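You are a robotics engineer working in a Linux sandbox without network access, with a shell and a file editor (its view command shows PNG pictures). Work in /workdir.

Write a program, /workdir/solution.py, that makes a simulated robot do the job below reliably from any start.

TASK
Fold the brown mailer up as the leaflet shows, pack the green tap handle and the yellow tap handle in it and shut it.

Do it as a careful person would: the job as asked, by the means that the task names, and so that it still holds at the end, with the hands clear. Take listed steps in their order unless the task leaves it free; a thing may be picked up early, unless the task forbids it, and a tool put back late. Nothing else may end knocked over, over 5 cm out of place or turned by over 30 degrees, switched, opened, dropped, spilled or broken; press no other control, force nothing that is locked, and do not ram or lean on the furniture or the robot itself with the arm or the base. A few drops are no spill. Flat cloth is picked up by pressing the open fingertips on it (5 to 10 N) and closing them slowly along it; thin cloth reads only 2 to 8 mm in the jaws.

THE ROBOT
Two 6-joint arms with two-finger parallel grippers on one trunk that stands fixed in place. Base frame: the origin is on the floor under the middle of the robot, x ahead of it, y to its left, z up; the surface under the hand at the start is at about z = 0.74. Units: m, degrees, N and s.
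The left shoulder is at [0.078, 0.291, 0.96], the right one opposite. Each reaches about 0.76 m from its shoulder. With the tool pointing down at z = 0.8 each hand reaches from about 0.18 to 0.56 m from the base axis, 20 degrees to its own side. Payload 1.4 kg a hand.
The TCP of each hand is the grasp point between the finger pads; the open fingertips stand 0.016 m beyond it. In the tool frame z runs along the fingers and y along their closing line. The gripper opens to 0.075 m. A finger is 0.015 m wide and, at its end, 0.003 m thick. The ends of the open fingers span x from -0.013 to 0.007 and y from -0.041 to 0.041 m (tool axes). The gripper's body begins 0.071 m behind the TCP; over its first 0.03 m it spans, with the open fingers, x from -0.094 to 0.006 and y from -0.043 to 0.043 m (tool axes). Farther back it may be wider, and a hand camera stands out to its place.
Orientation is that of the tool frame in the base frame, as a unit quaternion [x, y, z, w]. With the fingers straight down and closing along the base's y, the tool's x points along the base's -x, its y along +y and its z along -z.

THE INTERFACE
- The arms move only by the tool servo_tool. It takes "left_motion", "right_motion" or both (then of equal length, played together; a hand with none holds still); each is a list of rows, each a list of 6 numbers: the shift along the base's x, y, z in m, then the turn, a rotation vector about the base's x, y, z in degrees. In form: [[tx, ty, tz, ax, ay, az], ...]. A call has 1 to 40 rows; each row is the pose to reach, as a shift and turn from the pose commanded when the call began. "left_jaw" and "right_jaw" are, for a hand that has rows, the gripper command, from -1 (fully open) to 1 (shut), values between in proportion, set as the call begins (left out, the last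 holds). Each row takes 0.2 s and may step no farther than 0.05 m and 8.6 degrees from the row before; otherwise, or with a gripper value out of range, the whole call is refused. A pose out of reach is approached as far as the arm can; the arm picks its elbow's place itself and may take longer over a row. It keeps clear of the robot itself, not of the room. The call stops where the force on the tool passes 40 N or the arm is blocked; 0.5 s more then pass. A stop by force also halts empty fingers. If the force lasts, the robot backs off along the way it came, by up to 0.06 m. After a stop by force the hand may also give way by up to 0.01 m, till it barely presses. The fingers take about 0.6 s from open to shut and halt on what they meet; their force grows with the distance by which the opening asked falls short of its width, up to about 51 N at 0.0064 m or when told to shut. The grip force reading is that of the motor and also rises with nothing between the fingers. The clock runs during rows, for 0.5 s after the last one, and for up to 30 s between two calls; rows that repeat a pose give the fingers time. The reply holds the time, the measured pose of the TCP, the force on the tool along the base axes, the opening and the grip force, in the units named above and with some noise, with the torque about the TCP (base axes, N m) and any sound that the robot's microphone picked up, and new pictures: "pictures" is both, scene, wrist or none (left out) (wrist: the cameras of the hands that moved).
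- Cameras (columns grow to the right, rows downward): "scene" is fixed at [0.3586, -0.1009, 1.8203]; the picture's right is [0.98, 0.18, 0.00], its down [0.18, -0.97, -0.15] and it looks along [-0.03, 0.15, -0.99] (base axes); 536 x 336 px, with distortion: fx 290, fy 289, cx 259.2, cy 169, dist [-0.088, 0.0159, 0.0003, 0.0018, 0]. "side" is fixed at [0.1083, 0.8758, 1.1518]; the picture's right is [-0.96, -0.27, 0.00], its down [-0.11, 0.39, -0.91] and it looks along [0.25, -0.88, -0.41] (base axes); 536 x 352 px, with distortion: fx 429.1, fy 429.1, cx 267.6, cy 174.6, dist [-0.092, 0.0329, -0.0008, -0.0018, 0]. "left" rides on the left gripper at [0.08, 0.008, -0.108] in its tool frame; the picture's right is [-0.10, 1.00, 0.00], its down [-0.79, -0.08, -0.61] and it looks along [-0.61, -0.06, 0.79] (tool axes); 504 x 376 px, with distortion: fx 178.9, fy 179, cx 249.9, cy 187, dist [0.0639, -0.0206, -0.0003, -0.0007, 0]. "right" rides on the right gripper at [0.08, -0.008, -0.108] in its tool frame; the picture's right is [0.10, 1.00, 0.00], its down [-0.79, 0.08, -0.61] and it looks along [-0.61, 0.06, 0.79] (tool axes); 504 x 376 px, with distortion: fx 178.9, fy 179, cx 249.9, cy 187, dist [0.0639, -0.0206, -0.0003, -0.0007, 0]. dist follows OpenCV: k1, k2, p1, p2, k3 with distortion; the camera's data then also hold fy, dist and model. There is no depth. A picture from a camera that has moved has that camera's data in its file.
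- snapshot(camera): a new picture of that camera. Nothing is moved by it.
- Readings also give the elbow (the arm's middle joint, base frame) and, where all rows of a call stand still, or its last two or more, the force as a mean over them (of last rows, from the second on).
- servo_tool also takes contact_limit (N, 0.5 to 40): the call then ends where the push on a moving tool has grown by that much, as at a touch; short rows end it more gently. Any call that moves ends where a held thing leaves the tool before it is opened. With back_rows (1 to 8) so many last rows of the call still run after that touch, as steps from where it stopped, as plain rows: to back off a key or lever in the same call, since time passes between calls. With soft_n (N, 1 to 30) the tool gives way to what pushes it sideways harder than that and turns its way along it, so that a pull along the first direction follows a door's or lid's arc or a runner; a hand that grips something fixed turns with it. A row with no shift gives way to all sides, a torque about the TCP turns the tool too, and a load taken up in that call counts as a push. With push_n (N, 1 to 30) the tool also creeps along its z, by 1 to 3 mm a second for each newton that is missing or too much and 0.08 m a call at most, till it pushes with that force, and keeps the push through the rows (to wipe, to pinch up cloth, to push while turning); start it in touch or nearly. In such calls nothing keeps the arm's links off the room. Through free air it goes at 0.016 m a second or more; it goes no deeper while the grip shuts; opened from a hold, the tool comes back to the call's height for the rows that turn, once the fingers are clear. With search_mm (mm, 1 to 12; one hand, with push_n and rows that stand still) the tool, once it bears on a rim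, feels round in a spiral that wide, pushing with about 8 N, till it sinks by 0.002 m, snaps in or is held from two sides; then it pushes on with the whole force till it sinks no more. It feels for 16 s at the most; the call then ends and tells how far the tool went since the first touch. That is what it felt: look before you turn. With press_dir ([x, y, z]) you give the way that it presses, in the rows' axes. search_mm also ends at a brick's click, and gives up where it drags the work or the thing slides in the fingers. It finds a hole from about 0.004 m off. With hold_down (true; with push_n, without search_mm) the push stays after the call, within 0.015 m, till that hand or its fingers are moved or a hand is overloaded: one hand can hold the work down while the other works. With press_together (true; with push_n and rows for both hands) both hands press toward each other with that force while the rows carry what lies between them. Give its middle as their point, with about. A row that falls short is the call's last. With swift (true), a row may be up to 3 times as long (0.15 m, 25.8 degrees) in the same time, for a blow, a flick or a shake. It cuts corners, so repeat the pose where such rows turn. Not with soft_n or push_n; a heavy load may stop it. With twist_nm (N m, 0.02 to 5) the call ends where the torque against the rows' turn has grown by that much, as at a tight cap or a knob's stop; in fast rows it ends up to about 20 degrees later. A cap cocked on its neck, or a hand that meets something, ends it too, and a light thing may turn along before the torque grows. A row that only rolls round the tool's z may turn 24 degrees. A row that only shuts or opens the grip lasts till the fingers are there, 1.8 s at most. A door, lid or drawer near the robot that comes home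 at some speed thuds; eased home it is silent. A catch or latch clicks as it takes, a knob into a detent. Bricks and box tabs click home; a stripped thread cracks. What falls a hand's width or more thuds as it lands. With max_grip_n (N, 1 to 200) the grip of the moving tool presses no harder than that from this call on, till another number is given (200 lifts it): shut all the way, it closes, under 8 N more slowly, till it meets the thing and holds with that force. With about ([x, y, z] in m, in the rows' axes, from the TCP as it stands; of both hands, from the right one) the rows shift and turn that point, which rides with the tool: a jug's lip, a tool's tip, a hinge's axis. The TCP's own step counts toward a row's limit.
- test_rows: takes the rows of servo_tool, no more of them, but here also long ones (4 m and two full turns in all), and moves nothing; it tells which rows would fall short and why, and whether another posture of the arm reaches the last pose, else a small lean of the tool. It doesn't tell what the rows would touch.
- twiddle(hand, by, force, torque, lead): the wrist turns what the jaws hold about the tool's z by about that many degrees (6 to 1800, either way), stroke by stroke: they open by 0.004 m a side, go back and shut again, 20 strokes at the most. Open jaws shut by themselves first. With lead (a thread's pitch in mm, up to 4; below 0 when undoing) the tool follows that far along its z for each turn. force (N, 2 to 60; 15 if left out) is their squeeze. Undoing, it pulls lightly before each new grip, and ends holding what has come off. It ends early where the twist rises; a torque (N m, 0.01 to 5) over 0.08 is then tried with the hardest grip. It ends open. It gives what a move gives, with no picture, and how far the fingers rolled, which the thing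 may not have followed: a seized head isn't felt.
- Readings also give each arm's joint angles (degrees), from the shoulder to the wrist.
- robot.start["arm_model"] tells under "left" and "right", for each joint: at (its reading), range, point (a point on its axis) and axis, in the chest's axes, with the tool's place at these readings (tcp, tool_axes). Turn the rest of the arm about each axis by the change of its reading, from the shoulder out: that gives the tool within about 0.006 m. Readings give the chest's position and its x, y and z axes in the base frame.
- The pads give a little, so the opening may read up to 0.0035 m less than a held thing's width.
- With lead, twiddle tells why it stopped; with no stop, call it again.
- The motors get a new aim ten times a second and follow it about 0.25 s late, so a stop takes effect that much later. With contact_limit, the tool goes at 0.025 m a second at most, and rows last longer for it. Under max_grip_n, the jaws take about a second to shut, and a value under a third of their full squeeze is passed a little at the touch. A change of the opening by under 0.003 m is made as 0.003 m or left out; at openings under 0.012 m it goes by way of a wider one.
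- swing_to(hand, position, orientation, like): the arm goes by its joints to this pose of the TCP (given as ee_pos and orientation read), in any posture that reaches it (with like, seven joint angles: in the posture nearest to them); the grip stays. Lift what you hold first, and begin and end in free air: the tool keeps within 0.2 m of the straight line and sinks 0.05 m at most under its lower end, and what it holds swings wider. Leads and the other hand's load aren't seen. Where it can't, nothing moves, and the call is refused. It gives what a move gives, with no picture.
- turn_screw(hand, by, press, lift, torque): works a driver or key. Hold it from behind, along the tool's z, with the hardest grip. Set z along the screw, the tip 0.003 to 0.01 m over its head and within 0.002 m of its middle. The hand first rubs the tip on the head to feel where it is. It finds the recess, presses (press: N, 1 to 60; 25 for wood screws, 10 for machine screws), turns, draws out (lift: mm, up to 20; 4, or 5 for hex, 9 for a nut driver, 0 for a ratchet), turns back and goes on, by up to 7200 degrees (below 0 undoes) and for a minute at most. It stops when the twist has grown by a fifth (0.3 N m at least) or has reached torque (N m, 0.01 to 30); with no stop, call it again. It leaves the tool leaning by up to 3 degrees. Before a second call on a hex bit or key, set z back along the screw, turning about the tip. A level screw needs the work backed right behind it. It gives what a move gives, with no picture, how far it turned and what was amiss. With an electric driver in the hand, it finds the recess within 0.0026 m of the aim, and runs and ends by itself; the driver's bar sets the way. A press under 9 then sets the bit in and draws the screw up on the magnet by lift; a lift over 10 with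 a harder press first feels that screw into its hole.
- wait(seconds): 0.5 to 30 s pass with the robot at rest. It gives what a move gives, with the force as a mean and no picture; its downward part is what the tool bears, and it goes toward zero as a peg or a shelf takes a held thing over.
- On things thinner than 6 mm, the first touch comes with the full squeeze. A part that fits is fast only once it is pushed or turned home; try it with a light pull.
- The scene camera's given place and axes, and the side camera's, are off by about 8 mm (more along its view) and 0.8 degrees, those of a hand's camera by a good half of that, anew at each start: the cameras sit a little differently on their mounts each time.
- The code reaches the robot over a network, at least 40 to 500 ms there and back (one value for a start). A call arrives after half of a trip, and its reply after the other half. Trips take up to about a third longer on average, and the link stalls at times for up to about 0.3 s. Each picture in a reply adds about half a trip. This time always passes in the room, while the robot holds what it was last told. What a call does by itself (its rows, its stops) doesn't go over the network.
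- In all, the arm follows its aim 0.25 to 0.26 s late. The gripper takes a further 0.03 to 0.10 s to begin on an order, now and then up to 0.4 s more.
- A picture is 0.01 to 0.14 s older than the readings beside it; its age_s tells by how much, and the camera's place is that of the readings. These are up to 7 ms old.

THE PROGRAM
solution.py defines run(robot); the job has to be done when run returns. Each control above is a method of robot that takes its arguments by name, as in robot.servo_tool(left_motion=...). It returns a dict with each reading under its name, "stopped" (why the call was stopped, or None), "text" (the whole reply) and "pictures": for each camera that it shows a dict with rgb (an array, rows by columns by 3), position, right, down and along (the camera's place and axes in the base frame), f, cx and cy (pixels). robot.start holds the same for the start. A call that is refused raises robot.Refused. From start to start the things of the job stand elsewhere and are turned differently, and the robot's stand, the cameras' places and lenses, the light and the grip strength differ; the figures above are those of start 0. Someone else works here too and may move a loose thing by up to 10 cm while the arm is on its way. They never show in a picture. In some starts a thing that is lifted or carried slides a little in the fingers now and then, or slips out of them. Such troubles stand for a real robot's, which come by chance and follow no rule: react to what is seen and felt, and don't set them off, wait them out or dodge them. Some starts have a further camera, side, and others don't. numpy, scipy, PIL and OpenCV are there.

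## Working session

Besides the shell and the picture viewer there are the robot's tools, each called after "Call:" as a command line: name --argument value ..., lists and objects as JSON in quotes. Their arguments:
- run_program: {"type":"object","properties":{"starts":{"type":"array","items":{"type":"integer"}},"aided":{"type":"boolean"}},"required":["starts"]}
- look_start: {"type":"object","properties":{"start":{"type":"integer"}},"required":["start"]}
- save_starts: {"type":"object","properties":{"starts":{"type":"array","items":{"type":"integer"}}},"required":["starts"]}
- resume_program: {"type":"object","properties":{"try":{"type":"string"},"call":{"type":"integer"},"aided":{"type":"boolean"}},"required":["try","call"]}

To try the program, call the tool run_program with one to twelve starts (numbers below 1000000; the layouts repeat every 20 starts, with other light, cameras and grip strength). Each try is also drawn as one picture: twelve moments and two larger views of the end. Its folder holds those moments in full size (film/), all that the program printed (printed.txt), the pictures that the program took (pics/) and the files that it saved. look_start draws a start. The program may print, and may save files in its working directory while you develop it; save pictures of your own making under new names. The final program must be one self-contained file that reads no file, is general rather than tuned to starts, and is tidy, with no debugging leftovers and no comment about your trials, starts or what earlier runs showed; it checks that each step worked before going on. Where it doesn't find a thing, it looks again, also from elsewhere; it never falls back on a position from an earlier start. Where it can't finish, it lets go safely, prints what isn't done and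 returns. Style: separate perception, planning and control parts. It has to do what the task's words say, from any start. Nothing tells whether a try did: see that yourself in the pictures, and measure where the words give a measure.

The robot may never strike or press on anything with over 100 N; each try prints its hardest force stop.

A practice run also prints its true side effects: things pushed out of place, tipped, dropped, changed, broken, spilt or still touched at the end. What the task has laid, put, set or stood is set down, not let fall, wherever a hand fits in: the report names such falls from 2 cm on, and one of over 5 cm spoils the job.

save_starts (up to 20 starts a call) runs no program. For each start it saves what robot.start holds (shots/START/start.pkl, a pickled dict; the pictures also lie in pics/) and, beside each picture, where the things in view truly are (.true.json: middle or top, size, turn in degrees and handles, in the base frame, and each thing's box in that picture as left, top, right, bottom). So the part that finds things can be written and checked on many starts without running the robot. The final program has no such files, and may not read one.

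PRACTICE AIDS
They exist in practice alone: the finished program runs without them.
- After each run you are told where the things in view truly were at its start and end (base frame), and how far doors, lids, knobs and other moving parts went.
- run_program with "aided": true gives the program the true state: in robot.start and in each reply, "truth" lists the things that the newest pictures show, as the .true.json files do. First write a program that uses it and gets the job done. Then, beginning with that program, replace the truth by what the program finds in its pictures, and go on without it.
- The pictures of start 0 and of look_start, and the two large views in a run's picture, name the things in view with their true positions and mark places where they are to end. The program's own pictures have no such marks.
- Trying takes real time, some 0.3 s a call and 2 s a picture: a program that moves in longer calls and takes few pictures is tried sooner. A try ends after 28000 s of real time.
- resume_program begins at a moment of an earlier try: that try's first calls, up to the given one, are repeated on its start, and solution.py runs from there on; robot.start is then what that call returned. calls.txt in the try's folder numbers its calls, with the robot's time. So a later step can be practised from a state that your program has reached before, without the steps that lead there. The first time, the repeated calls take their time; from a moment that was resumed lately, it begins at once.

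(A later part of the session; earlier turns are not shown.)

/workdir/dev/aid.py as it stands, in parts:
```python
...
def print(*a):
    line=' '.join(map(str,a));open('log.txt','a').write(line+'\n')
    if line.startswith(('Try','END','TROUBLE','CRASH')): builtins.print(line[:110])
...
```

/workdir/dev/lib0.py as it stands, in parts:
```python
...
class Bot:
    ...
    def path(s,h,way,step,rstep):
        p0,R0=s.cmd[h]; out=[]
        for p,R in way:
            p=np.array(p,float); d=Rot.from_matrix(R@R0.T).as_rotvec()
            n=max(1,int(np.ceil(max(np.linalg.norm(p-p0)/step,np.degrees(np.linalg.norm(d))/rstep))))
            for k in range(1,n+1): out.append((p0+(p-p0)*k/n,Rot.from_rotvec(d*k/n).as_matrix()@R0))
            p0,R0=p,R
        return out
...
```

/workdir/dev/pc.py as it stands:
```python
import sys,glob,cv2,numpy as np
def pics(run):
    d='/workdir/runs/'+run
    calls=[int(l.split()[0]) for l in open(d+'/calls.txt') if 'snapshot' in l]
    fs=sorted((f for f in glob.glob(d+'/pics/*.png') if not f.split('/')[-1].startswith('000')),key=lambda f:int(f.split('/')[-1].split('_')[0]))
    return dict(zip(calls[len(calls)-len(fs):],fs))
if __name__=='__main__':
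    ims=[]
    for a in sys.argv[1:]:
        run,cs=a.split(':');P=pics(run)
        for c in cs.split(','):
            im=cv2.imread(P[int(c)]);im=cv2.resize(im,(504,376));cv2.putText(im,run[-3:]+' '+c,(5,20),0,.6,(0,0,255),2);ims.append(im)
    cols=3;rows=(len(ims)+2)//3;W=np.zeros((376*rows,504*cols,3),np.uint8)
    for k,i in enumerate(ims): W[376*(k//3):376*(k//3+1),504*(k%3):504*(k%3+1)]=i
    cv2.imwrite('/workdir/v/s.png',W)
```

Call:
run_program --starts '[400,401,402,403,404,405,406,407,408,409,410,411]'

```text
start 400: the program ran to its end; ended at 1577 s after 901 calls; force stops 0; side effects: none; picture: runs/101_start400/film.png
truly, at the start (base frame, m): brown mailer middle [0.266, 0.028, 0.741], turned -76.0 degrees; green tap handle middle [0.395, 0.402, 0.749], turned 145.0 degrees; brown mailer inside top [0.27, 0.029, 0.743], turned -76.0 degrees; yellow tap handle middle [0.473, -0.236, 0.749], turned -28.0 degrees; brown mailer right outer wall middle [0.3, -0.102, 0.741], turned to -0.0 degrees (shut 90.0, open 0.0); brown mailer right wall top middle [0.308, -0.135, 0.741], turned to -0.0 degrees (shut 90.0, open 0.0); brown mailer right back ear middle [0.375, -0.071, 0.741], turned to 0.0 degrees (shut 90.0, open 0.0); brown mailer right inner wall middle [0.317, -0.167, 0.741], turned to -0.0 degrees (shut 90.0, open 0.0); brown mailer right front ear middle [0.219, -0.111, 0.741], turned to -0.0 degrees (shut 90.0, open 0.0); brown mailer right lid wing middle [0.452, -0.043, 0.741], turned to 0.0 degrees (shut 90.0, open 0.0); brown mailer back wall middle [0.346, 0.048, 0.741], turned to -0.0 degrees (shut 90.0, open 0.0); brown mailer front wall middle [0.187, 0.007, 0.741], turned to 0.0 degrees (shut 90.0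, open 0.0); brown mailer left back ear middle [0.314, 0.166, 0.741], turned to 0.0 degrees (shut 90.0, open 0.0); brown mailer lid middle [0.424, 0.068, 0.741], turned to -0.0 degrees (shut 90.0, open 0.0); brown mailer left outer wall middle [0.233, 0.157, 0.741], turned to -0.0 degrees (shut 90.0, open 0.0); brown mailer left wall top middle [0.225, 0.19, 0.741], turned to -0.0 degrees (shut 90.0, open 0.0)
truly, at the end (base frame, m): brown mailer middle [0.371, -0.01, 0.741], turned -89.0 degrees; green tap handle middle [0.39, -0.01, 0.752], turned 90.0 degrees; brown mailer inside top [0.375, -0.01, 0.743], turned -89.0 degrees; yellow tap handle middle [0.353, -0.011, 0.752], turned 92.0 degrees
truly, parts that move: brown mailer right outer wall turns from 90 (shut) to 0 (open) degrees: -0 at the start, -0 to 90.4 on the way, 89.6 at the end; brown mailer right wall top turns from 90 (shut) to 0 (open) degrees: -0 at the start, -0.1 to 100 on the way, 84 at the end; brown mailer right back ear turns from 90 (shut) to 0 (open) degrees: 0 at the start, -27.1 to 164.1 on the way, 89.5 at the end; brown mailer right inner wall turns from 90 (shut) to 0 (open) degrees: -0 at the start, -0.1 to 110.4 on the way, 95.3 at the end; brown mailer right front ear turns from 90 (shut) to 0 (open) degrees: -0 at the start, -2.6 to 168.1 on the way, 89.4 at the end; brown mailer right lid wing turns from 90 (shut) to 0 (open) degrees: 0 at the start, 0 to 172 on the way, 94.5 at the end; brown mailer back wall turns from 90 (shut) to 0 (open) degrees: -0 at the start, -0.1 to 146.3 on the way, 91.2 at the end; brown mailer front wall turns from 90 (shut) to 0 (open) degrees: 0 at the start, 0 to 135.9 on the way, 89.2 at the end
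The mailer is folded, packed and shut.

start 401: the program ran to its end; ended at 1659 s after 913 calls; force stops 0; side effects: none; picture: runs/101_start401/film.png
truly, at the start (base frame, m): brown mailer middle [0.283, -0.032, 0.741], turned -88.0 degrees; green tap handle middle [0.378, 0.335, 0.749], turned -87.0 degrees; brown mailer inside top [0.287, -0.032, 0.743], turned -88.0 degrees; yellow tap handle middle [0.343, -0.287, 0.749], turned -179.0 degrees; brown mailer right outer wall middle [0.287, -0.166, 0.741], turned to -0.0 degrees (shut 90.0, open 0.0); brown mailer right back ear middle [0.367, -0.152, 0.741], turned to 0.0 degrees (shut 90.0, open 0.0); brown mailer left wall top middle [0.279, 0.136, 0.741], turned to -0.0 degrees (shut 90.0, open 0.0); brown mailer left inner wall middle [0.278, 0.169, 0.741], turned to -0.0 degrees (shut 90.0, open 0.0); brown mailer left outer wall middle [0.28, 0.102, 0.741], turned to -0.0 degrees (shut 90.0, open 0.0); brown mailer right wall top middle [0.288, -0.2, 0.741], turned to -0.0 degrees (shut 90.0, open 0.0); brown mailer left back ear middle [0.36, 0.093, 0.741], turned to 0.0 degrees (shut 90.0, open 0.0); brown mailer back wall middle [0.365, -0.029, 0.741], turned to -0.0 degrees (shut 90.0, open 0.0); brown mailer right front ear middle [0.206, -0.156, 0.741], turned to -0.0 degrees (shut 90.0, open 0.0); brown mailer right inner wall middle [0.289, -0.232, 0.741], turned to -0.0 degrees (shut 90.0, open 0.0); brown mailer left front ear middle [0.199, 0.088, 0.741], turned to -0.0 degrees (shut 90.0, open 0.0); brown mailer front wall middle [0.202, -0.034, 0.741], turned to 0.0 degrees (shut 90.0, open 0.0)
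truly, at the end (base frame, m): brown mailer middle [0.35, 0.006, 0.741], turned -87.0 degrees; green tap handle middle [0.373, 0.009, 0.752], turned -84.0 degrees; brown mailer inside top [0.354, 0.006, 0.743], turned -87.0 degrees; yellow tap handle middle [0.334, 0.002, 0.752], turned -89.0 degrees
truly, parts that move: brown mailer right outer wall turns from 90 (shut) to 0 (open) degrees: -0 at the start, -0 to 90.4 on the way, 89.6 at the end; brown mailer right back ear turns from 90 (shut) to 0 (open) degrees: 0 at the start, -21.7 to 164.2 on the way, 89.5 at the end; brown mailer left wall top turns from 90 (shut) to 0 (open) degrees: -0 at the start, -0 to 99.7 on the way, 83.9 at the end; brown mailer left inner wall turns from 90 (shut) to 0 (open) degrees: -0 at the start, -0 to 109.5 on the way, 95.4 at the end; brown mailer left outer wall turns from 90 (shut) to 0 (open) degrees: -0 at the start, -0 to 90.4 on the way, 89.6 at the end; brown mailer right wall top turns from 90 (shut) to 0 (open) degrees: -0 at the start, -0.1 to 99.9 on the way, 81.5 at the end; brown mailer left back ear turns from 90 (shut) to 0 (open) degrees: 0 at the start, -21.7 to 168.1 on the way, 89.5 at the end; brown mailer back wall turns from 90 (shut) to 0 (open) degrees: -0 at the start, -0 to 144.3 on the way, 91.2 at the end
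The mailer is folded, packed and shut.

start 402: the program ran to its end; ended at 1552 s after 906 calls; force stops 0; side effects: none; picture: runs/101_start402/film.png
truly, at the start (base frame, m): brown mailer middle [0.292, 0.077, 0.741], turned -116.0 degrees; green tap handle middle [0.539, 0.387, 0.749], turned -50.0 degrees; brown mailer inside top [0.295, 0.075, 0.743], turned -116.0 degrees; yellow tap handle middle [0.473, -0.218, 0.749], turned -40.0 degrees; brown mailer right back ear middle [0.311, -0.068, 0.741], turned to 0.0 degrees (shut 90.0, open 0.0); brown mailer right lid wing middle [0.389, -0.096, 0.741], turned to 0.0 degrees (shut 90.0, open 0.0); brown mailer right outer wall middle [0.234, -0.044, 0.741], turned to -0.0 degrees (shut 90.0, open 0.0); brown mailer right wall top middle [0.219, -0.074, 0.741], turned to -0.0 degrees (shut 90.0, open 0.0); brown mailer right inner wall middle [0.205, -0.104, 0.741], turned to -0.0 degrees (shut 90.0, open 0.0); brown mailer back wall middle [0.366, 0.042, 0.741], turned to -0.0 degrees (shut 90.0, open 0.0); brown mailer lid middle [0.438, 0.007, 0.741], turned to -0.0 degrees (shut 90.0, open 0.0); brown mailer right front ear middle [0.166, 0.001, 0.741], turned to -0.0 degrees (shut 90.0, open 0.0); brown mailer tuck flap middle [0.507, -0.026, 0.741], turned to -0.0 degrees (shut 90.0, open 0.0); brown mailer front wall middle [0.218, 0.112, 0.741], turned to 0.0 degrees (shut 90.0, open 0.0); brown mailer left back ear middle [0.417, 0.153, 0.741], turned to 0.0 degrees (shut 90.0, open 0.0); brown mailer left lid wing middle [0.487, 0.11, 0.741], turned to 0.0 degrees (shut 90.0, open 0.0)
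truly, at the end (base frame, m): brown mailer middle [0.352, -0.004, 0.741], turned -89.0 degrees; green tap handle middle [0.373, 0.0, 0.752], turned -90.0 degrees; brown mailer inside top [0.356, -0.004, 0.743], turned -89.0 degrees; yellow tap handle middle [0.334, -0.008, 0.752], turned 88.0 degrees
truly, parts that move: brown mailer right back ear turns from 90 (shut) to 0 (open) degrees: 0 at the start, -33.5 to 161.9 on the way, 89.5 at the end; brown mailer right lid wing turns from 90 (shut) to 0 (open) degrees: 0 at the start, -0.1 to 172 on the way, 93.8 at the end; brown mailer right outer wall turns from 90 (shut) to 0 (open) degrees: -0 at the start, -0 to 90.4 on the way, 89.6 at the end; brown mailer right wall top turns from 90 (shut) to 0 (open) degrees: -0 at the start, -0.1 to 100 on the way, 82.3 at the end; brown mailer right inner wall turns from 90 (shut) to 0 (open) degrees: -0 at the start, -0.1 to 112 on the way, 97 at the end; brown mailer back wall turns from 90 (shut) to 0 (open) degrees: -0 at the start, -0 to 148.4 on the way, 91.2 at the end; brown mailer lid turns from 90 (shut) to 0 (open) degrees: -0 at the start, -75.9 to 91.4 on the way, 91.3 at the end; brown mailer right front ear turns from 90 (shut) to 0 (open) degrees: -0 at the start, -9.6 to 167.6 on the way, 89.5 at the end
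The mailer is folded, packed and shut.

start 403: the program ran to its end; ended at 1830 s after 919 calls; force stops 0; side effects: none; picture: runs/101_start403/film.png
truly, at the start (base frame, m): brown mailer middle [0.368, 0.042, 0.741], turned -90.0 degrees; green tap handle middle [0.475, 0.423, 0.749], turned -91.0 degrees; brown mailer inside top [0.372, 0.042, 0.743], turned -90.0 degrees; yellow tap handle middle [0.566, -0.192, 0.749], turned -173.0 degrees; brown mailer left inner wall middle [0.368, 0.243, 0.741], turned to -0.0 degrees (shut 90.0, open 0.0); brown mailer left wall top middle [0.368, 0.21, 0.741], turned to -0.0 degrees (shut 90.0, open 0.0); brown mailer left outer wall middle [0.368, 0.176, 0.741], turned to -0.0 degrees (shut 90.0, open 0.0); brown mailer left back ear middle [0.449, 0.165, 0.741], turned to 0.0 degrees (shut 90.0, open 0.0); brown mailer left front ear middle [0.287, 0.165, 0.741], turned to -0.0 degrees (shut 90.0, open 0.0); brown mailer left lid wing middle [0.53, 0.157, 0.741], turned to 0.0 degrees (shut 90.0, open 0.0); brown mailer back wall middle [0.45, 0.042, 0.741], turned to -0.0 degrees (shut 90.0, open 0.0); brown mailer front wall middle [0.286, 0.042, 0.741], turned to 0.0 degrees (shut 90.0, open 0.0); brown mailer lid middle [0.531, 0.043, 0.741], turned to -0.0 degrees (shut 90.0, open 0.0); brown mailer right inner wall middle [0.368, -0.158, 0.741], turned to -0.0 degrees (shut 90.0, open 0.0); brown mailer tuck flap middle [0.607, 0.043, 0.741], turned to -0.0 degrees (shut 90.0, open 0.0); brown mailer right wall top middle [0.368, -0.125, 0.741], turned to -0.0 degrees (shut 90.0, open 0.0)
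truly, at the end (base frame, m): brown mailer middle [0.36, 0.003, 0.741], turned -87.0 degrees; green tap handle middle [0.379, 0.006, 0.752], turned -87.0 degrees; brown mailer inside top [0.364, 0.003, 0.743], turned -87.0 degrees; yellow tap handle middle [0.342, 0.002, 0.752], turned -90.0 degrees
truly, parts that move: brown mailer left inner wall turns from 90 (shut) to 0 (open) degrees: -0 at the start, -1.4 to 111.8 on the way, 95.9 at the end; brown mailer left wall top turns from 90 (shut) to 0 (open) degrees: -0 at the start, -0 to 99.7 on the way, 83.4 at the end; brown mailer left outer wall turns from 90 (shut) to 0 (open) degrees: -0 at the start, -0 to 90.4 on the way, 89.6 at the end; brown mailer left back ear turns from 90 (shut) to 0 (open) degrees: 0 at the start, -27.9 to 164.2 on the way, 89.5 at the end; brown mailer left front ear turns from 90 (shut) to 0 (open) degrees: -0 at the start, -5.7 to 166 on the way, 89.4 at the end; brown mailer left lid wing turns from 90 (shut) to 0 (open) degrees: 0 at the start, 0 to 172 on the way, 96.3 at the end; brown mailer back wall turns from 90 (shut) to 0 (open) degrees: -0 at the start, -0 to 147 on the way, 91.2 at the end; brown mailer front wall turns from 90 (shut) to 0 (open) degrees: 0 at the start, 0 to 137.7 on the way, 89.2 at the end
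Try 1 to lay the handles aside: the green handle has slipped out of the fingers.
Try 1 to crease the front and back walls: the crease of the right wing stands at 7 degrees.
The mailer is folded, packed and shut.

start 404: the program ran to its end; ended at 1589 s after 924 calls; force stops 0; side effects: none; picture: runs/101_start404/film.png
truly, at the start (base frame, m): brown mailer middle [0.332, 0.04, 0.741], turned -73.0 degrees; green tap handle middle [0.463, 0.34, 0.749], turned 37.0 degrees; brown mailer inside top [0.336, 0.041, 0.743], turned -73.0 degrees; yellow tap handle middle [0.452, -0.186, 0.749], turned 13.0 degrees; brown mailer left inner wall middle [0.273, 0.232, 0.741], turned to -0.0 degrees (shut 90.0, open 0.0); brown mailer left wall top middle [0.283, 0.201, 0.741], turned to -0.0 degrees (shut 90.0, open 0.0); brown mailer right inner wall middle [0.391, -0.152, 0.741], turned to -0.0 degrees (shut 90.0, open 0.0); brown mailer left outer wall middle [0.292, 0.168, 0.741], turned to -0.0 degrees (shut 90.0, open 0.0); brown mailer right wall top middle [0.381, -0.12, 0.741], turned to -0.0 degrees (shut 90.0, open 0.0); brown mailer left back ear middle [0.373, 0.181, 0.741], turned to 0.0 degrees (shut 90.0, open 0.0); brown mailer left front ear middle [0.219, 0.134, 0.741], turned to -0.0 degrees (shut 90.0, open 0.0); brown mailer right front ear middle [0.291, -0.101, 0.741], turned to -0.0 degrees (shut 90.0, open 0.0)
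truly, at the end (base frame, m): brown mailer middle [0.322, -0.024, 0.741], turned -79.0 degrees; green tap handle middle [0.349, -0.019, 0.752], turned -79.0 degrees; brown mailer inside top [0.326, -0.023, 0.743], turned -79.0 degrees; yellow tap handle middle [0.304, -0.028, 0.752], turned 100.0 degrees; brown mailer right wall top middle [0.342, -0.122, 0.803], turned to 82.2 degrees (shut 90.0, open 0.0); brown mailer right front ear middle [0.313, -0.128, 0.771], turned to 89.4 degrees (shut 90.0, open 0.0)
truly, parts that move: brown mailer left inner wall turns from 90 (shut) to 0 (open) degrees: -0 at the start, -0.8 to 110.8 on the way, 95.3 at the end; brown mailer left wall top turns from 90 (shut) to 0 (open) degrees: -0 at the start, -0.1 to 100 on the way, 84 at the end; brown mailer right inner wall turns from 90 (shut) to 0 (open) degrees: -0 at the start, -0 to 110.5 on the way, 97 at the end; brown mailer left outer wall turns from 90 (shut) to 0 (open) degrees: -0 at the start, -0 to 90.4 on the way, 89.6 at the end; brown mailer right wall top turns from 90 (shut) to 0 (open) degrees: -0 at the start, -0.1 to 99.9 on the way, 82.2 at the end; brown mailer left back ear turns from 90 (shut) to 0 (open) degrees: 0 at the start, -25.3 to 166.1 on the way, 89.5 at the end; brown mailer left front ear turns from 90 (shut) to 0 (open) degrees: -0 at the start, -11.2 to 167.8 on the way, 89.4 at the end; brown mailer right front ear turns from 90 (shut) to 0 (open) degrees: -0 at the start, -11.2 to 167.3 on the way, 89.4 at the end
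Try 1 to shut the lid: the crease of the lid stands at 59 degrees.
The mailer is folded, packed and shut.

start 405: the program ran to its end; ended at 2019 s after 964 calls; force stops 0; side effects: none; picture: runs/101_start405/film.png
truly, at the start (base frame, m): brown mailer middle [0.272, 0.016, 0.741], turned -91.0 degrees; green tap handle middle [0.482, 0.293, 0.749], turned -106.0 degrees; brown mailer inside top [0.276, 0.016, 0.743], turned -91.0 degrees; yellow tap handle middle [0.277, -0.461, 0.749], turned -99.0 degrees; brown mailer left back ear middle [0.354, 0.137, 0.741], turned to 0.0 degrees (shut 90.0, open 0.0); brown mailer left outer wall middle [0.274, 0.15, 0.741], turned to -0.0 degrees (shut 90.0, open 0.0); brown mailer left wall top middle [0.274, 0.183, 0.741], turned to -0.0 degrees (shut 90.0, open 0.0); brown mailer back wall middle [0.354, 0.015, 0.741], turned to -0.0 degrees (shut 90.0, open 0.0); brown mailer left lid wing middle [0.436, 0.128, 0.741], turned to 0.0 degrees (shut 90.0, open 0.0); brown mailer left inner wall middle [0.275, 0.216, 0.741], turned to -0.0 degrees (shut 90.0, open 0.0); brown mailer left front ear middle [0.193, 0.139, 0.741], turned to -0.0 degrees (shut 90.0, open 0.0); brown mailer lid middle [0.434, 0.014, 0.741], turned to -0.0 degrees (shut 90.0, open 0.0); brown mailer front wall middle [0.19, 0.017, 0.741], turned to 0.0 degrees (shut 90.0, open 0.0); brown mailer tuck flap middle [0.511, 0.013, 0.741], turned to -0.0 degrees (shut 90.0, open 0.0); brown mailer right back ear middle [0.351, -0.108, 0.741], turned to 0.0 degrees (shut 90.0, open 0.0); brown mailer right outer wall middle [0.27, -0.118, 0.741], turned to -0.0 degrees (shut 90.0, open 0.0)
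truly, at the end (base frame, m): brown mailer middle [0.366, -0.002, 0.741], turned -89.0 degrees; green tap handle middle [0.388, -0.004, 0.752], turned -90.0 degrees; brown mailer inside top [0.37, -0.002, 0.743], turned -89.0 degrees; yellow tap handle middle [0.35, -0.002, 0.752], turned 88.0 degrees
truly, parts that move: brown mailer left back ear turns from 90 (shut) to 0 (open) degrees: 0 at the start, -28.5 to 166.3 on the way, 89.5 at the end; brown mailer left outer wall turns from 90 (shut) to 0 (open) degrees: -0 at the start, -0 to 90.4 on the way, 89.6 at the end; brown mailer left wall top turns from 90 (shut) to 0 (open) degrees: -0 at the start, -0.1 to 99.6 on the way, 83.8 at the end; brown mailer back wall turns from 90 (shut) to 0 (open) degrees: -0 at the start, -0 to 147.3 on the way, 91.2 at the end; brown mailer left lid wing turns from 90 (shut) to 0 (open) degrees: 0 at the start, 0 to 172 on the way, 96.2 at the end; brown mailer left inner wall turns from 90 (shut) to 0 (open) degrees: -0 at the start, -1.4 to 111 on the way, 95.5 at the end; brown mailer left front ear turns from 90 (shut) to 0 (open) degrees: -0 at the start, -12 to 168.3 on the way, 89.4 at the end; brown mailer lid turns from 90 (shut) to 0 (open) degrees: -0 at the start, -74 to 91.4 on the way, 91.4 at the end
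Try 1 to fold the wings: the left fingers did not get hold of a folded wing.
The mailer is folded, packed and shut.

start 406: the program ran to its end; ended at 1953 s after 1051 calls; force stops 0; side effects: none; picture: runs/101_start406/film.png
truly, at the start (base frame, m): brown mailer middle [0.267, -0.107, 0.741], turned -93.0 degrees; green tap handle middle [0.508, 0.257, 0.749], turned 135.0 degrees; brown mailer inside top [0.271, -0.107, 0.743], turned -93.0 degrees; yellow tap handle middle [0.408, -0.404, 0.749], turned -19.0 degrees; brown mailer right inner wall middle [0.256, -0.307, 0.741], turned to -0.0 degrees (shut 90.0, open 0.0); brown mailer right wall top middle [0.258, -0.275, 0.741], turned to -0.0 degrees (shut 90.0, open 0.0); brown mailer right outer wall middle [0.26, -0.241, 0.741], turned to -0.0 degrees (shut 90.0, open 0.0); brown mailer right front ear middle [0.18, -0.225, 0.741], turned to -0.0 degrees (shut 90.0, open 0.0); brown mailer right back ear middle [0.341, -0.234, 0.741], turned to 0.0 degrees (shut 90.0, open 0.0); brown mailer left inner wall middle [0.279, 0.094, 0.741], turned to -0.0 degrees (shut 90.0, open 0.0); brown mailer left wall top middle [0.277, 0.061, 0.741], turned to -0.0 degrees (shut 90.0, open 0.0); brown mailer right lid wing middle [0.423, -0.23, 0.741], turned to 0.0 degrees (shut 90.0, open 0.0); brown mailer left outer wall middle [0.275, 0.027, 0.741], turned to -0.0 degrees (shut 90.0, open 0.0)
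truly, at the end (base frame, m): brown mailer middle [0.367, -0.009, 0.741], turned -91.0 degrees; green tap handle middle [0.389, -0.012, 0.752], turned 89.0 degrees; brown mailer inside top [0.371, -0.009, 0.743], turned -91.0 degrees; yellow tap handle middle [0.352, -0.012, 0.752], turned 91.0 degrees
truly, parts that move: brown mailer right inner wall turns from 90 (shut) to 0 (open) degrees: -0 at the start, -0 to 112 on the way, 97.8 at the end; brown mailer right wall top turns from 90 (shut) to 0 (open) degrees: -0 at the start, -0.1 to 99.2 on the way, 81.5 at the end; brown mailer right outer wall turns from 90 (shut) to 0 (open) degrees: -0 at the start, -0 to 90.4 on the way, 89.6 at the end; brown mailer right front ear turns from 90 (shut) to 0 (open) degrees: -0 at the start, -2.1 to 168.3 on the way, 89.4 at the end; brown mailer right back ear turns from 90 (shut) to 0 (open) degrees: 0 at the start, -25.1 to 162.9 on the way, 89.5 at the end; brown mailer left inner wall turns from 90 (shut) to 0 (open) degrees: -0 at the start, -0.6 to 111.5 on the way, 97.2 at the end; brown mailer left wall top turns from 90 (shut) to 0 (open) degrees: -0 at the start, -0 to 98.6 on the way, 82.1 at the end; brown mailer right lid wing turns from 90 (shut) to 0 (open) degrees: 0 at the start, 0 to 172 on the way, 94.9 at the end
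Try 1 to square the blank up: the mailer does not follow the fingertips.
Try 1 to fold the wings: the left fingers did not get hold of a folded wing.
The mailer is folded, packed and shut.

start 407: the program ran to its end; ended at 1645 s after 936 calls; force stops 0; side effects: none; picture: runs/101_start407/film.png
truly, at the start (base frame, m): brown mailer middle [0.278, 0.008, 0.741], turned -64.0 degrees; green tap handle middle [0.486, 0.276, 0.749], turned -171.0 degrees; brown mailer inside top [0.282, 0.01, 0.743], turned -64.0 degrees; yellow tap handle middle [0.276, -0.399, 0.749], turned 7.0 degrees; brown mailer right inner wall middle [0.365, -0.173, 0.741], turned to -0.0 degrees (shut 90.0, open 0.0); brown mailer right wall top middle [0.351, -0.143, 0.741], turned to -0.0 degrees (shut 90.0, open 0.0); brown mailer back wall middle [0.352, 0.043, 0.741], turned to -0.0 degrees (shut 90.0, open 0.0); brown mailer left back ear middle [0.298, 0.153, 0.741], turned to 0.0 degrees (shut 90.0, open 0.0); brown mailer right outer wall middle [0.336, -0.113, 0.741], turned to -0.0 degrees (shut 90.0, open 0.0); brown mailer right front ear middle [0.259, -0.137, 0.741], turned to -0.0 degrees (shut 90.0, open 0.0); brown mailer left outer wall middle [0.22, 0.129, 0.741], turned to -0.0 degrees (shut 90.0, open 0.0); brown mailer left lid wing middle [0.375, 0.181, 0.741], turned to 0.0 degrees (shut 90.0, open 0.0); brown mailer lid middle [0.425, 0.078, 0.741], turned to -0.0 degrees (shut 90.0, open 0.0); brown mailer right back ear middle [0.404, -0.068, 0.741], turned to 0.0 degrees (shut 90.0, open 0.0); brown mailer left wall top middle [0.206, 0.159, 0.741], turned to -0.0 degrees (shut 90.0, open 0.0); brown mailer left inner wall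 middle [0.191, 0.189, 0.741], turned to -0.0 degrees (shut 90.0, open 0.0)
truly, at the end (base frame, m): brown mailer middle [0.439, 0.02, 0.741], turned -84.0 degrees; green tap handle middle [0.398, 0.413, 0.749], turned -179.0 degrees; brown mailer inside top [0.443, 0.021, 0.743], turned -84.0 degrees; yellow tap handle middle [0.4, -0.413, 0.749], turned 1.0 degrees
truly, parts that move: brown mailer right inner wall turns from 90 (shut) to 0 (open) degrees: -0 at the start, -0.1 to 111.8 on the way, 97.7 at the end; brown mailer right wall top turns from 90 (shut) to 0 (open) degrees: -0 at the start, -0.1 to 82.2 on the way, 81.6 at the end; brown mailer back wall turns from 90 (shut) to 0 (open) degrees: -0 at the start, -0 to 147.2 on the way, 89.3 at the end; brown mailer left back ear turns from 90 (shut) to 0 (open) degrees: 0 at the start, -28.1 to 164.9 on the way, 89.4 at the end; brown mailer right outer wall turns from 90 (shut) to 0 (open) degrees: -0 at the start, -0 to 90.4 on the way, 89.6 at the end; brown mailer right front ear turns from 90 (shut) to 0 (open) degrees: -0 at the start, -1.1 to 168.2 on the way, 89.4 at the end; brown mailer left outer wall turns from 90 (shut) to 0 (open) degrees: -0 at the start, -0 to 90.4 on the way, 89.6 at the end; brown mailer left lid wing turns from 90 (shut) to 0 (open) degrees: 0 at the start, 0 to 0.1 on the way, 0 at the end
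Try 1 to roll the right wall in: the tab of the right wall does not click home.
Try 2 to roll the right wall in: the right wall does not roll over.
Try 3 to roll the right wall in: the right wall does not roll over.
Try 4 to roll the right wall in: the tab of the right wall does not click home.
Try 5 to roll the right wall in: the right wall does not roll over.
Try 6 to roll the right wall in: the right wall does not roll over.
Not done: roll the right wall in; pack the handles; fold the tuck flap; fold the wings; shut the lid.

start 408: the program ran to its end; ended at 1638 s after 923 calls; force stops 0; side effects: none; picture: runs/101_start408/film.png
truly, at the start (base frame, m): brown mailer middle [0.266, -0.018, 0.741], turned -105.0 degrees; green tap handle middle [0.432, 0.332, 0.749], turned -152.0 degrees; brown mailer inside top [0.27, -0.019, 0.743], turned -105.0 degrees; yellow tap handle middle [0.372, -0.281, 0.749], turned -135.0 degrees; brown mailer left outer wall middle [0.299, 0.111, 0.741], turned to -0.0 degrees (shut 90.0, open 0.0); brown mailer left wall top middle [0.308, 0.144, 0.741], turned to -0.0 degrees (shut 90.0, open 0.0); brown mailer left inner wall middle [0.316, 0.176, 0.741], turned to -0.0 degrees (shut 90.0, open 0.0); brown mailer left back ear middle [0.374, 0.08, 0.741], turned to 0.0 degrees (shut 90.0, open 0.0); brown mailer left front ear middle [0.218, 0.12, 0.741], turned to -0.0 degrees (shut 90.0, open 0.0); brown mailer left lid wing middle [0.452, 0.051, 0.741], turned to 0.0 degrees (shut 90.0, open 0.0); brown mailer back wall middle [0.345, -0.039, 0.741], turned to -0.0 degrees (shut 90.0, open 0.0); brown mailer front wall middle [0.187, 0.002, 0.741], turned to 0.0 degrees (shut 90.0,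 open 0.0); brown mailer lid middle [0.423, -0.059, 0.741], turned to -0.0 degrees (shut 90.0, open 0.0); brown mailer right inner wall middle [0.215, -0.213, 0.741], turned to -0.0 degrees (shut 90.0, open 0.0); brown mailer tuck flap middle [0.497, -0.078, 0.741], turned to -0.0 degrees (shut 90.0, open 0.0); brown mailer right back ear middle [0.313, -0.157, 0.741], turned to 0.0 degrees (shut 90.0, open 0.0)
truly, at the end (base frame, m): brown mailer middle [0.368, 0.001, 0.741], turned -90.0 degrees; green tap handle middle [0.398, 0.004, 0.752], turned 94.0 degrees; brown mailer inside top [0.372, 0.001, 0.743], turned -90.0 degrees; yellow tap handle middle [0.35, 0.0, 0.752], turned -89.0 degrees
truly, parts that move: brown mailer left outer wall turns from 90 (shut) to 0 (open) degrees: -0 at the start, -0 to 90.4 on the way, 89.6 at the end; brown mailer left wall top turns from 90 (shut) to 0 (open) degrees: -0 at the start, -0.1 to 99.9 on the way, 83.2 at the end; brown mailer left inner wall turns from 90 (shut) to 0 (open) degrees: -0 at the start, -1.4 to 111 on the way, 96.1 at the end; brown mailer left back ear turns from 90 (shut) to 0 (open) degrees: 0 at the start, -21.6 to 165.9 on the way, 89.5 at the end; brown mailer left front ear turns from 90 (shut) to 0 (open) degrees: -0 at the start, -5.7 to 170.8 on the way, 89.4 at the end; brown mailer left lid wing turns from 90 (shut) to 0 (open) degrees: 0 at the start, 0 to 172 on the way, 93.6 at the end; brown mailer back wall turns from 90 (shut) to 0 (open) degrees: -0 at the start, -0 to 144.4 on the way, 91.2 at the end; brown mailer front wall turns from 90 (shut) to 0 (open) degrees: 0 at the start, 0 to 137.7 on the way, 89.2 at the end
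The mailer is folded, packed and shut.

start 409: the program ran to its end; ended at 1593 s after 879 calls; force stops 0; side effects: none; picture: runs/101_start409/film.png
truly, at the start (base frame, m): brown mailer middle [0.4, -0.143, 0.741], turned -84.0 degrees; green tap handle middle [0.442, 0.267, 0.749], turned 107.0 degrees; brown mailer inside top [0.404, -0.143, 0.743], turned -84.0 degrees; yellow tap handle middle [0.455, -0.455, 0.749], turned 28.0 degrees; brown mailer right inner wall middle [0.422, -0.343, 0.741], turned to -0.0 degrees (shut 90.0, open 0.0); brown mailer right wall top middle [0.418, -0.31, 0.741], turned to -0.0 degrees (shut 90.0, open 0.0); brown mailer right front ear middle [0.333, -0.273, 0.741], turned to -0.0 degrees (shut 90.0, open 0.0); brown mailer right outer wall middle [0.414, -0.276, 0.741], turned to -0.0 degrees (shut 90.0, open 0.0); brown mailer left inner wall middle [0.379, 0.057, 0.741], turned to -0.0 degrees (shut 90.0, open 0.0)
truly, at the end (base frame, m): brown mailer middle [0.362, -0.004, 0.741], turned -89.0 degrees; green tap handle middle [0.393, -0.007, 0.752], turned -91.0 degrees; brown mailer inside top [0.366, -0.004, 0.743], turned -89.0 degrees; yellow tap handle middle [0.344, -0.01, 0.752], turned 90.0 degrees
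truly, parts that move: brown mailer right inner wall turns from 90 (shut) to 0 (open) degrees: -0 at the start, -0.1 to 111.5 on the way, 97.8 at the end; brown mailer right wall top turns from 90 (shut) to 0 (open) degrees: -0 at the start, -0.1 to 99.9 on the way, 81.4 at the end; brown mailer right front ear turns from 90 (shut) to 0 (open) degrees: -0 at the start, -7.1 to 162.8 on the way, 89.4 at the end; brown mailer right outer wall turns from 90 (shut) to 0 (open) degrees: -0 at the start, -0 to 90.4 on the way, 89.6 at the end; brown mailer left inner wall turns from 90 (shut) to 0 (open) degrees: -0 at the start, -0.6 to 110.2 on the way, 97.6 at the end; brown mailer right back ear turns from 90 (shut) to 0 (open) degrees: 0 at the start, -21.7 to 164.4 on the way, 89.5 at the end; brown mailer front wall turns from 90 (shut) to 0 (open) degrees: 0 at the start, 0 to 138.4 on the way, 89.2 at the end; brown mailer left wall top turns from 90 (shut) to 0 (open) degrees: -0 at the start, -0.1 to 98.7 on the way, 81.6 at the end
The mailer is folded, packed and shut.

start 410: the program ran to its end; ended at 2720 s after 1384 calls; force stops 0; side effects: none; picture: runs/101_start410/film.png
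truly, at the start (base frame, m): brown mailer middle [0.512, -0.14, 0.741], turned 118.0 degrees; green tap handle middle [0.699, 0.298, 0.749], turned -130.0 degrees; brown mailer inside top [0.508, -0.142, 0.743], turned 118.0 degrees; yellow tap handle middle [0.397, -0.43, 0.749], turned -70.0 degrees; brown mailer tuck flap middle [0.3, -0.251, 0.741], turned to -0.0 degrees (shut 90.0, open 0.0); brown mailer left lid wing middle [0.421, -0.316, 0.741], turned to 0.0 degrees (shut 90.0, open 0.0); brown mailer lid middle [0.368, -0.215, 0.741], turned to -0.0 degrees (shut 90.0, open 0.0); brown mailer left back ear middle [0.497, -0.286, 0.741], turned to 0.0 degrees (shut 90.0, open 0.0)
truly, at the end (base frame, m): brown mailer middle [0.435, -0.021, 0.741], turned -91.0 degrees; green tap handle middle [0.412, 0.401, 0.749], turned 179.0 degrees; brown mailer inside top [0.439, -0.021, 0.743], turned -91.0 degrees; yellow tap handle middle [0.394, -0.42, 0.749], turned -1.0 degrees; brown mailer right wall top middle [0.432, -0.162, 0.793], turned to 34.7 degrees (shut 90.0, open 0.0)
truly, parts that move: brown mailer tuck flap turns from 90 (shut) to 0 (open) degrees: -0 at the start, -6 to 1.1 on the way, 0 at the end; brown mailer left lid wing turns from 90 (shut) to 0 (open) degrees: 0 at the start, 0 to 0.2 on the way, 0 at the end; brown mailer lid turns from 90 (shut) to 0 (open) degrees: -0 at the start, -78.5 to 8.1 on the way, -37.9 at the end; brown mailer left back ear turns from 90 (shut) to 0 (open) degrees: 0 at the start, -35.7 to 166.2 on the way, 89.4 at the end; brown mailer back wall turns from 90 (shut) to 0 (open) degrees: -0 at the start, -4.1 to 148.9 on the way, 89.7 at the end; brown mailer left inner wall turns from 90 (shut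) to 0 (open) degrees: -0 at the start, -0 to 110.9 on the way, 94.8 at the end; brown mailer right inner wall turns from 90 (shut) to 0 (open) degrees: -0 at the start, -0 to 128.3 on the way, 76.4 at the end; brown mailer right wall top turns from 90 (shut) to 0 (open) degrees: -0 at the start, -0.1 to 61.1 on the way, 34.7 at the end
Try 1 to lay the handles aside: the left hand does not get over the green handle.
Try 1 to crease the front and back walls: the crease of the front stands at -1 degrees.
Try 1 to roll the right wall in: the tab of the right wall does not click home.
Try 2 to roll the right wall in: the tab of the right wall does not click home.
Try 3 to roll the right wall in: the tab of the right wall does not click home.
Try 4 to roll the right wall in: the tab of the right wall does not click home.
Try 5 to roll the right wall in: the tab of the right wall does not click home.
Try 6 to roll the right wall in: the tab of the right wall does not click home.
Not done: roll the right wall in; pack the handles; fold the tuck flap; fold the wings; shut the lid.

start 411: the program ran to its end; ended at 1860 s after 895 calls; force stops 0; side effects: none; picture: runs/101_start411/film.png
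truly, at the start (base frame, m): brown mailer middle [0.333, -0.03, 0.741], turned -84.0 degrees; green tap handle middle [0.492, 0.27, 0.749], turned -9.0 degrees; brown mailer inside top [0.337, -0.03, 0.743], turned -84.0 degrees; yellow tap handle middle [0.394, -0.401, 0.749], turned -142.0 degrees; brown mailer left outer wall middle [0.319, 0.103, 0.741], turned to -0.0 degrees (shut 90.0, open 0.0); brown mailer right wall top middle [0.351, -0.197, 0.741], turned to -0.0 degrees (shut 90.0, open 0.0); brown mailer right outer wall middle [0.347, -0.163, 0.741], turned to -0.0 degrees (shut 90.0, open 0.0); brown mailer left wall top middle [0.316, 0.137, 0.741], turned to -0.0 degrees (shut 90.0, open 0.0); brown mailer right inner wall middle [0.354, -0.23, 0.741], turned to -0.0 degrees (shut 90.0, open 0.0); brown mailer left inner wall middle [0.313, 0.17, 0.741], turned to -0.0 degrees (shut 90.0, open 0.0); brown mailer left front ear middle [0.241, 0.083, 0.741], turned to -0.0 degrees (shut 90.0, open 0.0); brown mailer right front ear middle [0.266, -0.16, 0.741], turned to -0.0 degrees (shut 90.0, open 0.0); brown mailer left back ear middle [0.401, 0.1, 0.741], turned to 0.0 degrees (shut 90.0, open 0.0); brown mailer right back ear middle [0.426, -0.144, 0.741], turned to 0.0 degrees (shut 90.0, open 0.0); brown mailer front wall middle [0.252, -0.039, 0.741], turned to 0.0 degrees (shut 90.0, open 0.0); brown mailer back wall middle [0.415, -0.022, 0.741], turned to -0.0 degrees (shut 90.0, open 0.0)
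truly, at the end (base frame, m): brown mailer middle [0.356, -0.01, 0.741], turned -89.0 degrees; green tap handle middle [0.377, -0.013, 0.752], turned -90.0 degrees; brown mailer inside top [0.36, -0.01, 0.743], turned -89.0 degrees; yellow tap handle middle [0.339, -0.013, 0.76], turned -90.0 degrees
truly, parts that move: brown mailer left outer wall turns from 90 (shut) to 0 (open) degrees: -0 at the start, -0 to 90.4 on the way, 89.6 at the end; brown mailer right wall top turns from 90 (shut) to 0 (open) degrees: -0 at the start, -0.1 to 100 on the way, 82.3 at the end; brown mailer right outer wall turns from 90 (shut) to 0 (open) degrees: -0 at the start, -0 to 90.4 on the way, 89.6 at the end; brown mailer left wall top turns from 90 (shut) to 0 (open) degrees: -0 at the start, -0.1 to 99.4 on the way, 82.5 at the end; brown mailer right inner wall turns from 90 (shut) to 0 (open) degrees: -0 at the start, -0.1 to 110.5 on the way, 97 at the end; brown mailer left inner wall turns from 90 (shut) to 0 (open) degrees: -0 at the start, -0 to 111.3 on the way, 96.7 at the end; brown mailer left front ear turns from 90 (shut) to 0 (open) degrees: -0 at the start, -7.5 to 168.1 on the way, 89.4 at the end; brown mailer right front ear turns from 90 (shut) to 0 (open) degrees: -0 at the start, -7.5 to 166.5 on the way, 89.4 at the end
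The mailer is folded, packed and shut.
```

View /workdir/runs/101_start407/film.png

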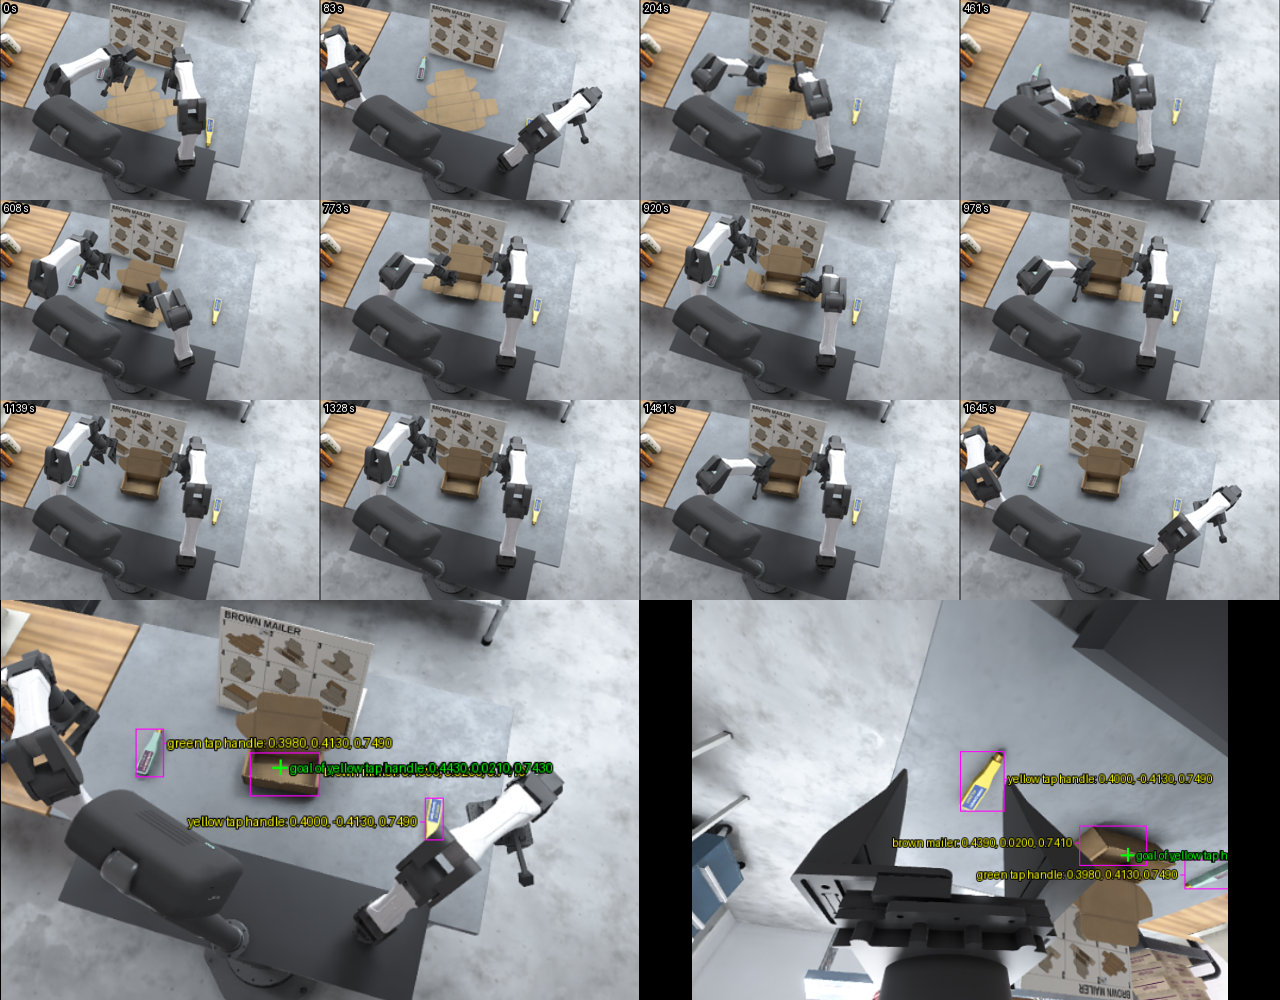

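```bash
cd /workdir; ls runs/101_start407 runs/101_start407/film; ls runs/101_start407/pics | sort -n | tail -75 | tr '\n' ' '; sed -n '640,720p' runs/101_start407/calls.txt | awk '{printf "%s:%s:%s ", $1,$2,substr($4,1,4)}'
```

```text
runs/101_start407:
calls.txt
film
film.png
pics
printed.txt
solution.py

runs/101_start407/film:
00_0s.png
01_83s.png
02_204s.png
03_461s.png
04_608s.png
05_773s.png
06_920s.png
07_978s.png
08_1139s.png
09_1328s.png
10_1481s.png
11_1645s.png
582_left.png 583_right.json 583_right.png 594_scene.json 594_scene.png 595_left.json 595_left.png 596_right.json 596_right.png 611_scene.json 611_scene.png 612_left.json 612_left.png 613_right.json 613_right.png 674_scene.json 674_scene.png 675_left.json 675_left.png 676_right.json 676_right.png 685_scene.json 685_scene.png 686_left.json 686_left.png 687_right.json 687_right.png 730_scene.json 730_scene.png 731_left.json 731_left.png 732_right.json 732_right.png 741_scene.json 741_scene.png 742_left.json 742_left.png 743_right.json 743_right.png 787_scene.json 787_scene.png 788_left.json 788_left.png 789_right.json 789_right.png 798_scene.json 798_scene.png 799_left.json 799_left.png 800_right.json 800_right.png 875_scene.json 875_scene.png 876_left.json 876_left.png 877_right.json 877_right.png 886_scene.json 886_scene.png 887_left.json 887_left.png 888_right.json 888_right.png 932_scene.json 932_scene.png 933_left.json 933_left.png 934_right.json 934_right.png 943_scene.json 943_scene.png 944_left.json 944_left.png 945_right.json 945_right.png 640:1152.9:serv 641:1154.7:serv 642:1154.8:snap 643:1155.1:snap 644:1155.2:snap 645:1158.5:serv 646:1159.9:serv 647:1161.3:serv 648:1162.7:serv 649:1167.1:serv 650:1168.5:serv 651:1169.7:serv 652:1170.9:serv 653:1172.1:serv 654:1173.9:serv 655:1175.9:serv 656:1177.7:serv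 657:1179.1:serv 658:1180.3:serv 659:1181.5:serv 660:1182.7:serv 661:1184.5:serv 662:1187.1:serv 663:1188.5:serv 664:1189.7:serv 665:1190.9:serv 666:1192.0:serv 667:1193.9:serv 668:1195.3:serv 669:1197.0:serv 670:1198.8:serv 671:1200.2:serv 672:1201.8:serv 673:1203.2:serv 674:1204.6:serv 675:1206.0:serv 676:1207.3:serv 677:1208.5:serv 678:1210.7:serv 679:1212.5:serv 680:1213.7:serv 681:1216.1:serv 682:1220.4:serv 683:1225.2:serv 684:1228.8:serv 685:1232.7:serv 686:1232.8:snap 687:1232.9:snap 688:1233.1:snap 689:1237.8:serv 690:1239.0:serv 691:1240.5:serv 692:1241.9:serv 693:1243.3:serv 694:1244.9:serv 695:1246.1:serv 696:1247.9:serv 697:1248.1:snap 698:1248.2:snap 699:1248.4:snap 700:1251.6:serv 701:1253.0:serv 702:1254.4:serv 703:1255.8:serv 704:1260.2:serv 705:1261.6:serv 706:1262.8:serv 707:1264.0:serv 708:1265.2:serv 709:1267.0:serv 710:1269.0:serv 711:1270.8:serv 712:1272.2:serv 713:1273.4:serv 714:1274.6:serv 715:1275.8:serv 716:1277.6:serv 717:1279.5:serv 718:1281.7:serv 719:1283.1:serv 720:1284.3:serv 
```

```bash
cd /workdir; python3 - <<'E'
import sys; sys.path.insert(0,'dev')
from pc import pics
for r in ('101_start410','101_start407'):
    P=pics(r); print(r,[(c,f.split('_')[-1][:1]) for c,f in list(P.items())[-54:] if 'right' in f.split('/')[-1]])
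E
```

```text
101_start410 [(878, 'r'), (883, 'r'), (896, 'r'), (900, 'r'), (904, 'r'), (938, 'r'), (951, 'r'), (966, 'r'), (1028, 'r'), (1039, 'r'), (1101, 'r'), (1112, 'r'), (1174, 'r'), (1185, 'r'), (1246, 'r'), (1257, 'r'), (1316, 'r'), (1327, 'r')]
101_start407 [(483, 'r'), (488, 'r'), (501, 'r'), (505, 'r'), (509, 'r'), (541, 'r'), (554, 'r'), (571, 'r'), (633, 'r'), (644, 'r'), (688, 'r'), (699, 'r'), (744, 'r'), (755, 'r'), (831, 'r'), (842, 'r'), (887, 'r'), (898, 'r')]
```

```bash
cd /workdir; python3 dev/pc.py 101_start410:965,966,1027,1028,1100,1101 101_start407:571,632,633
```

```text
(no output)
```

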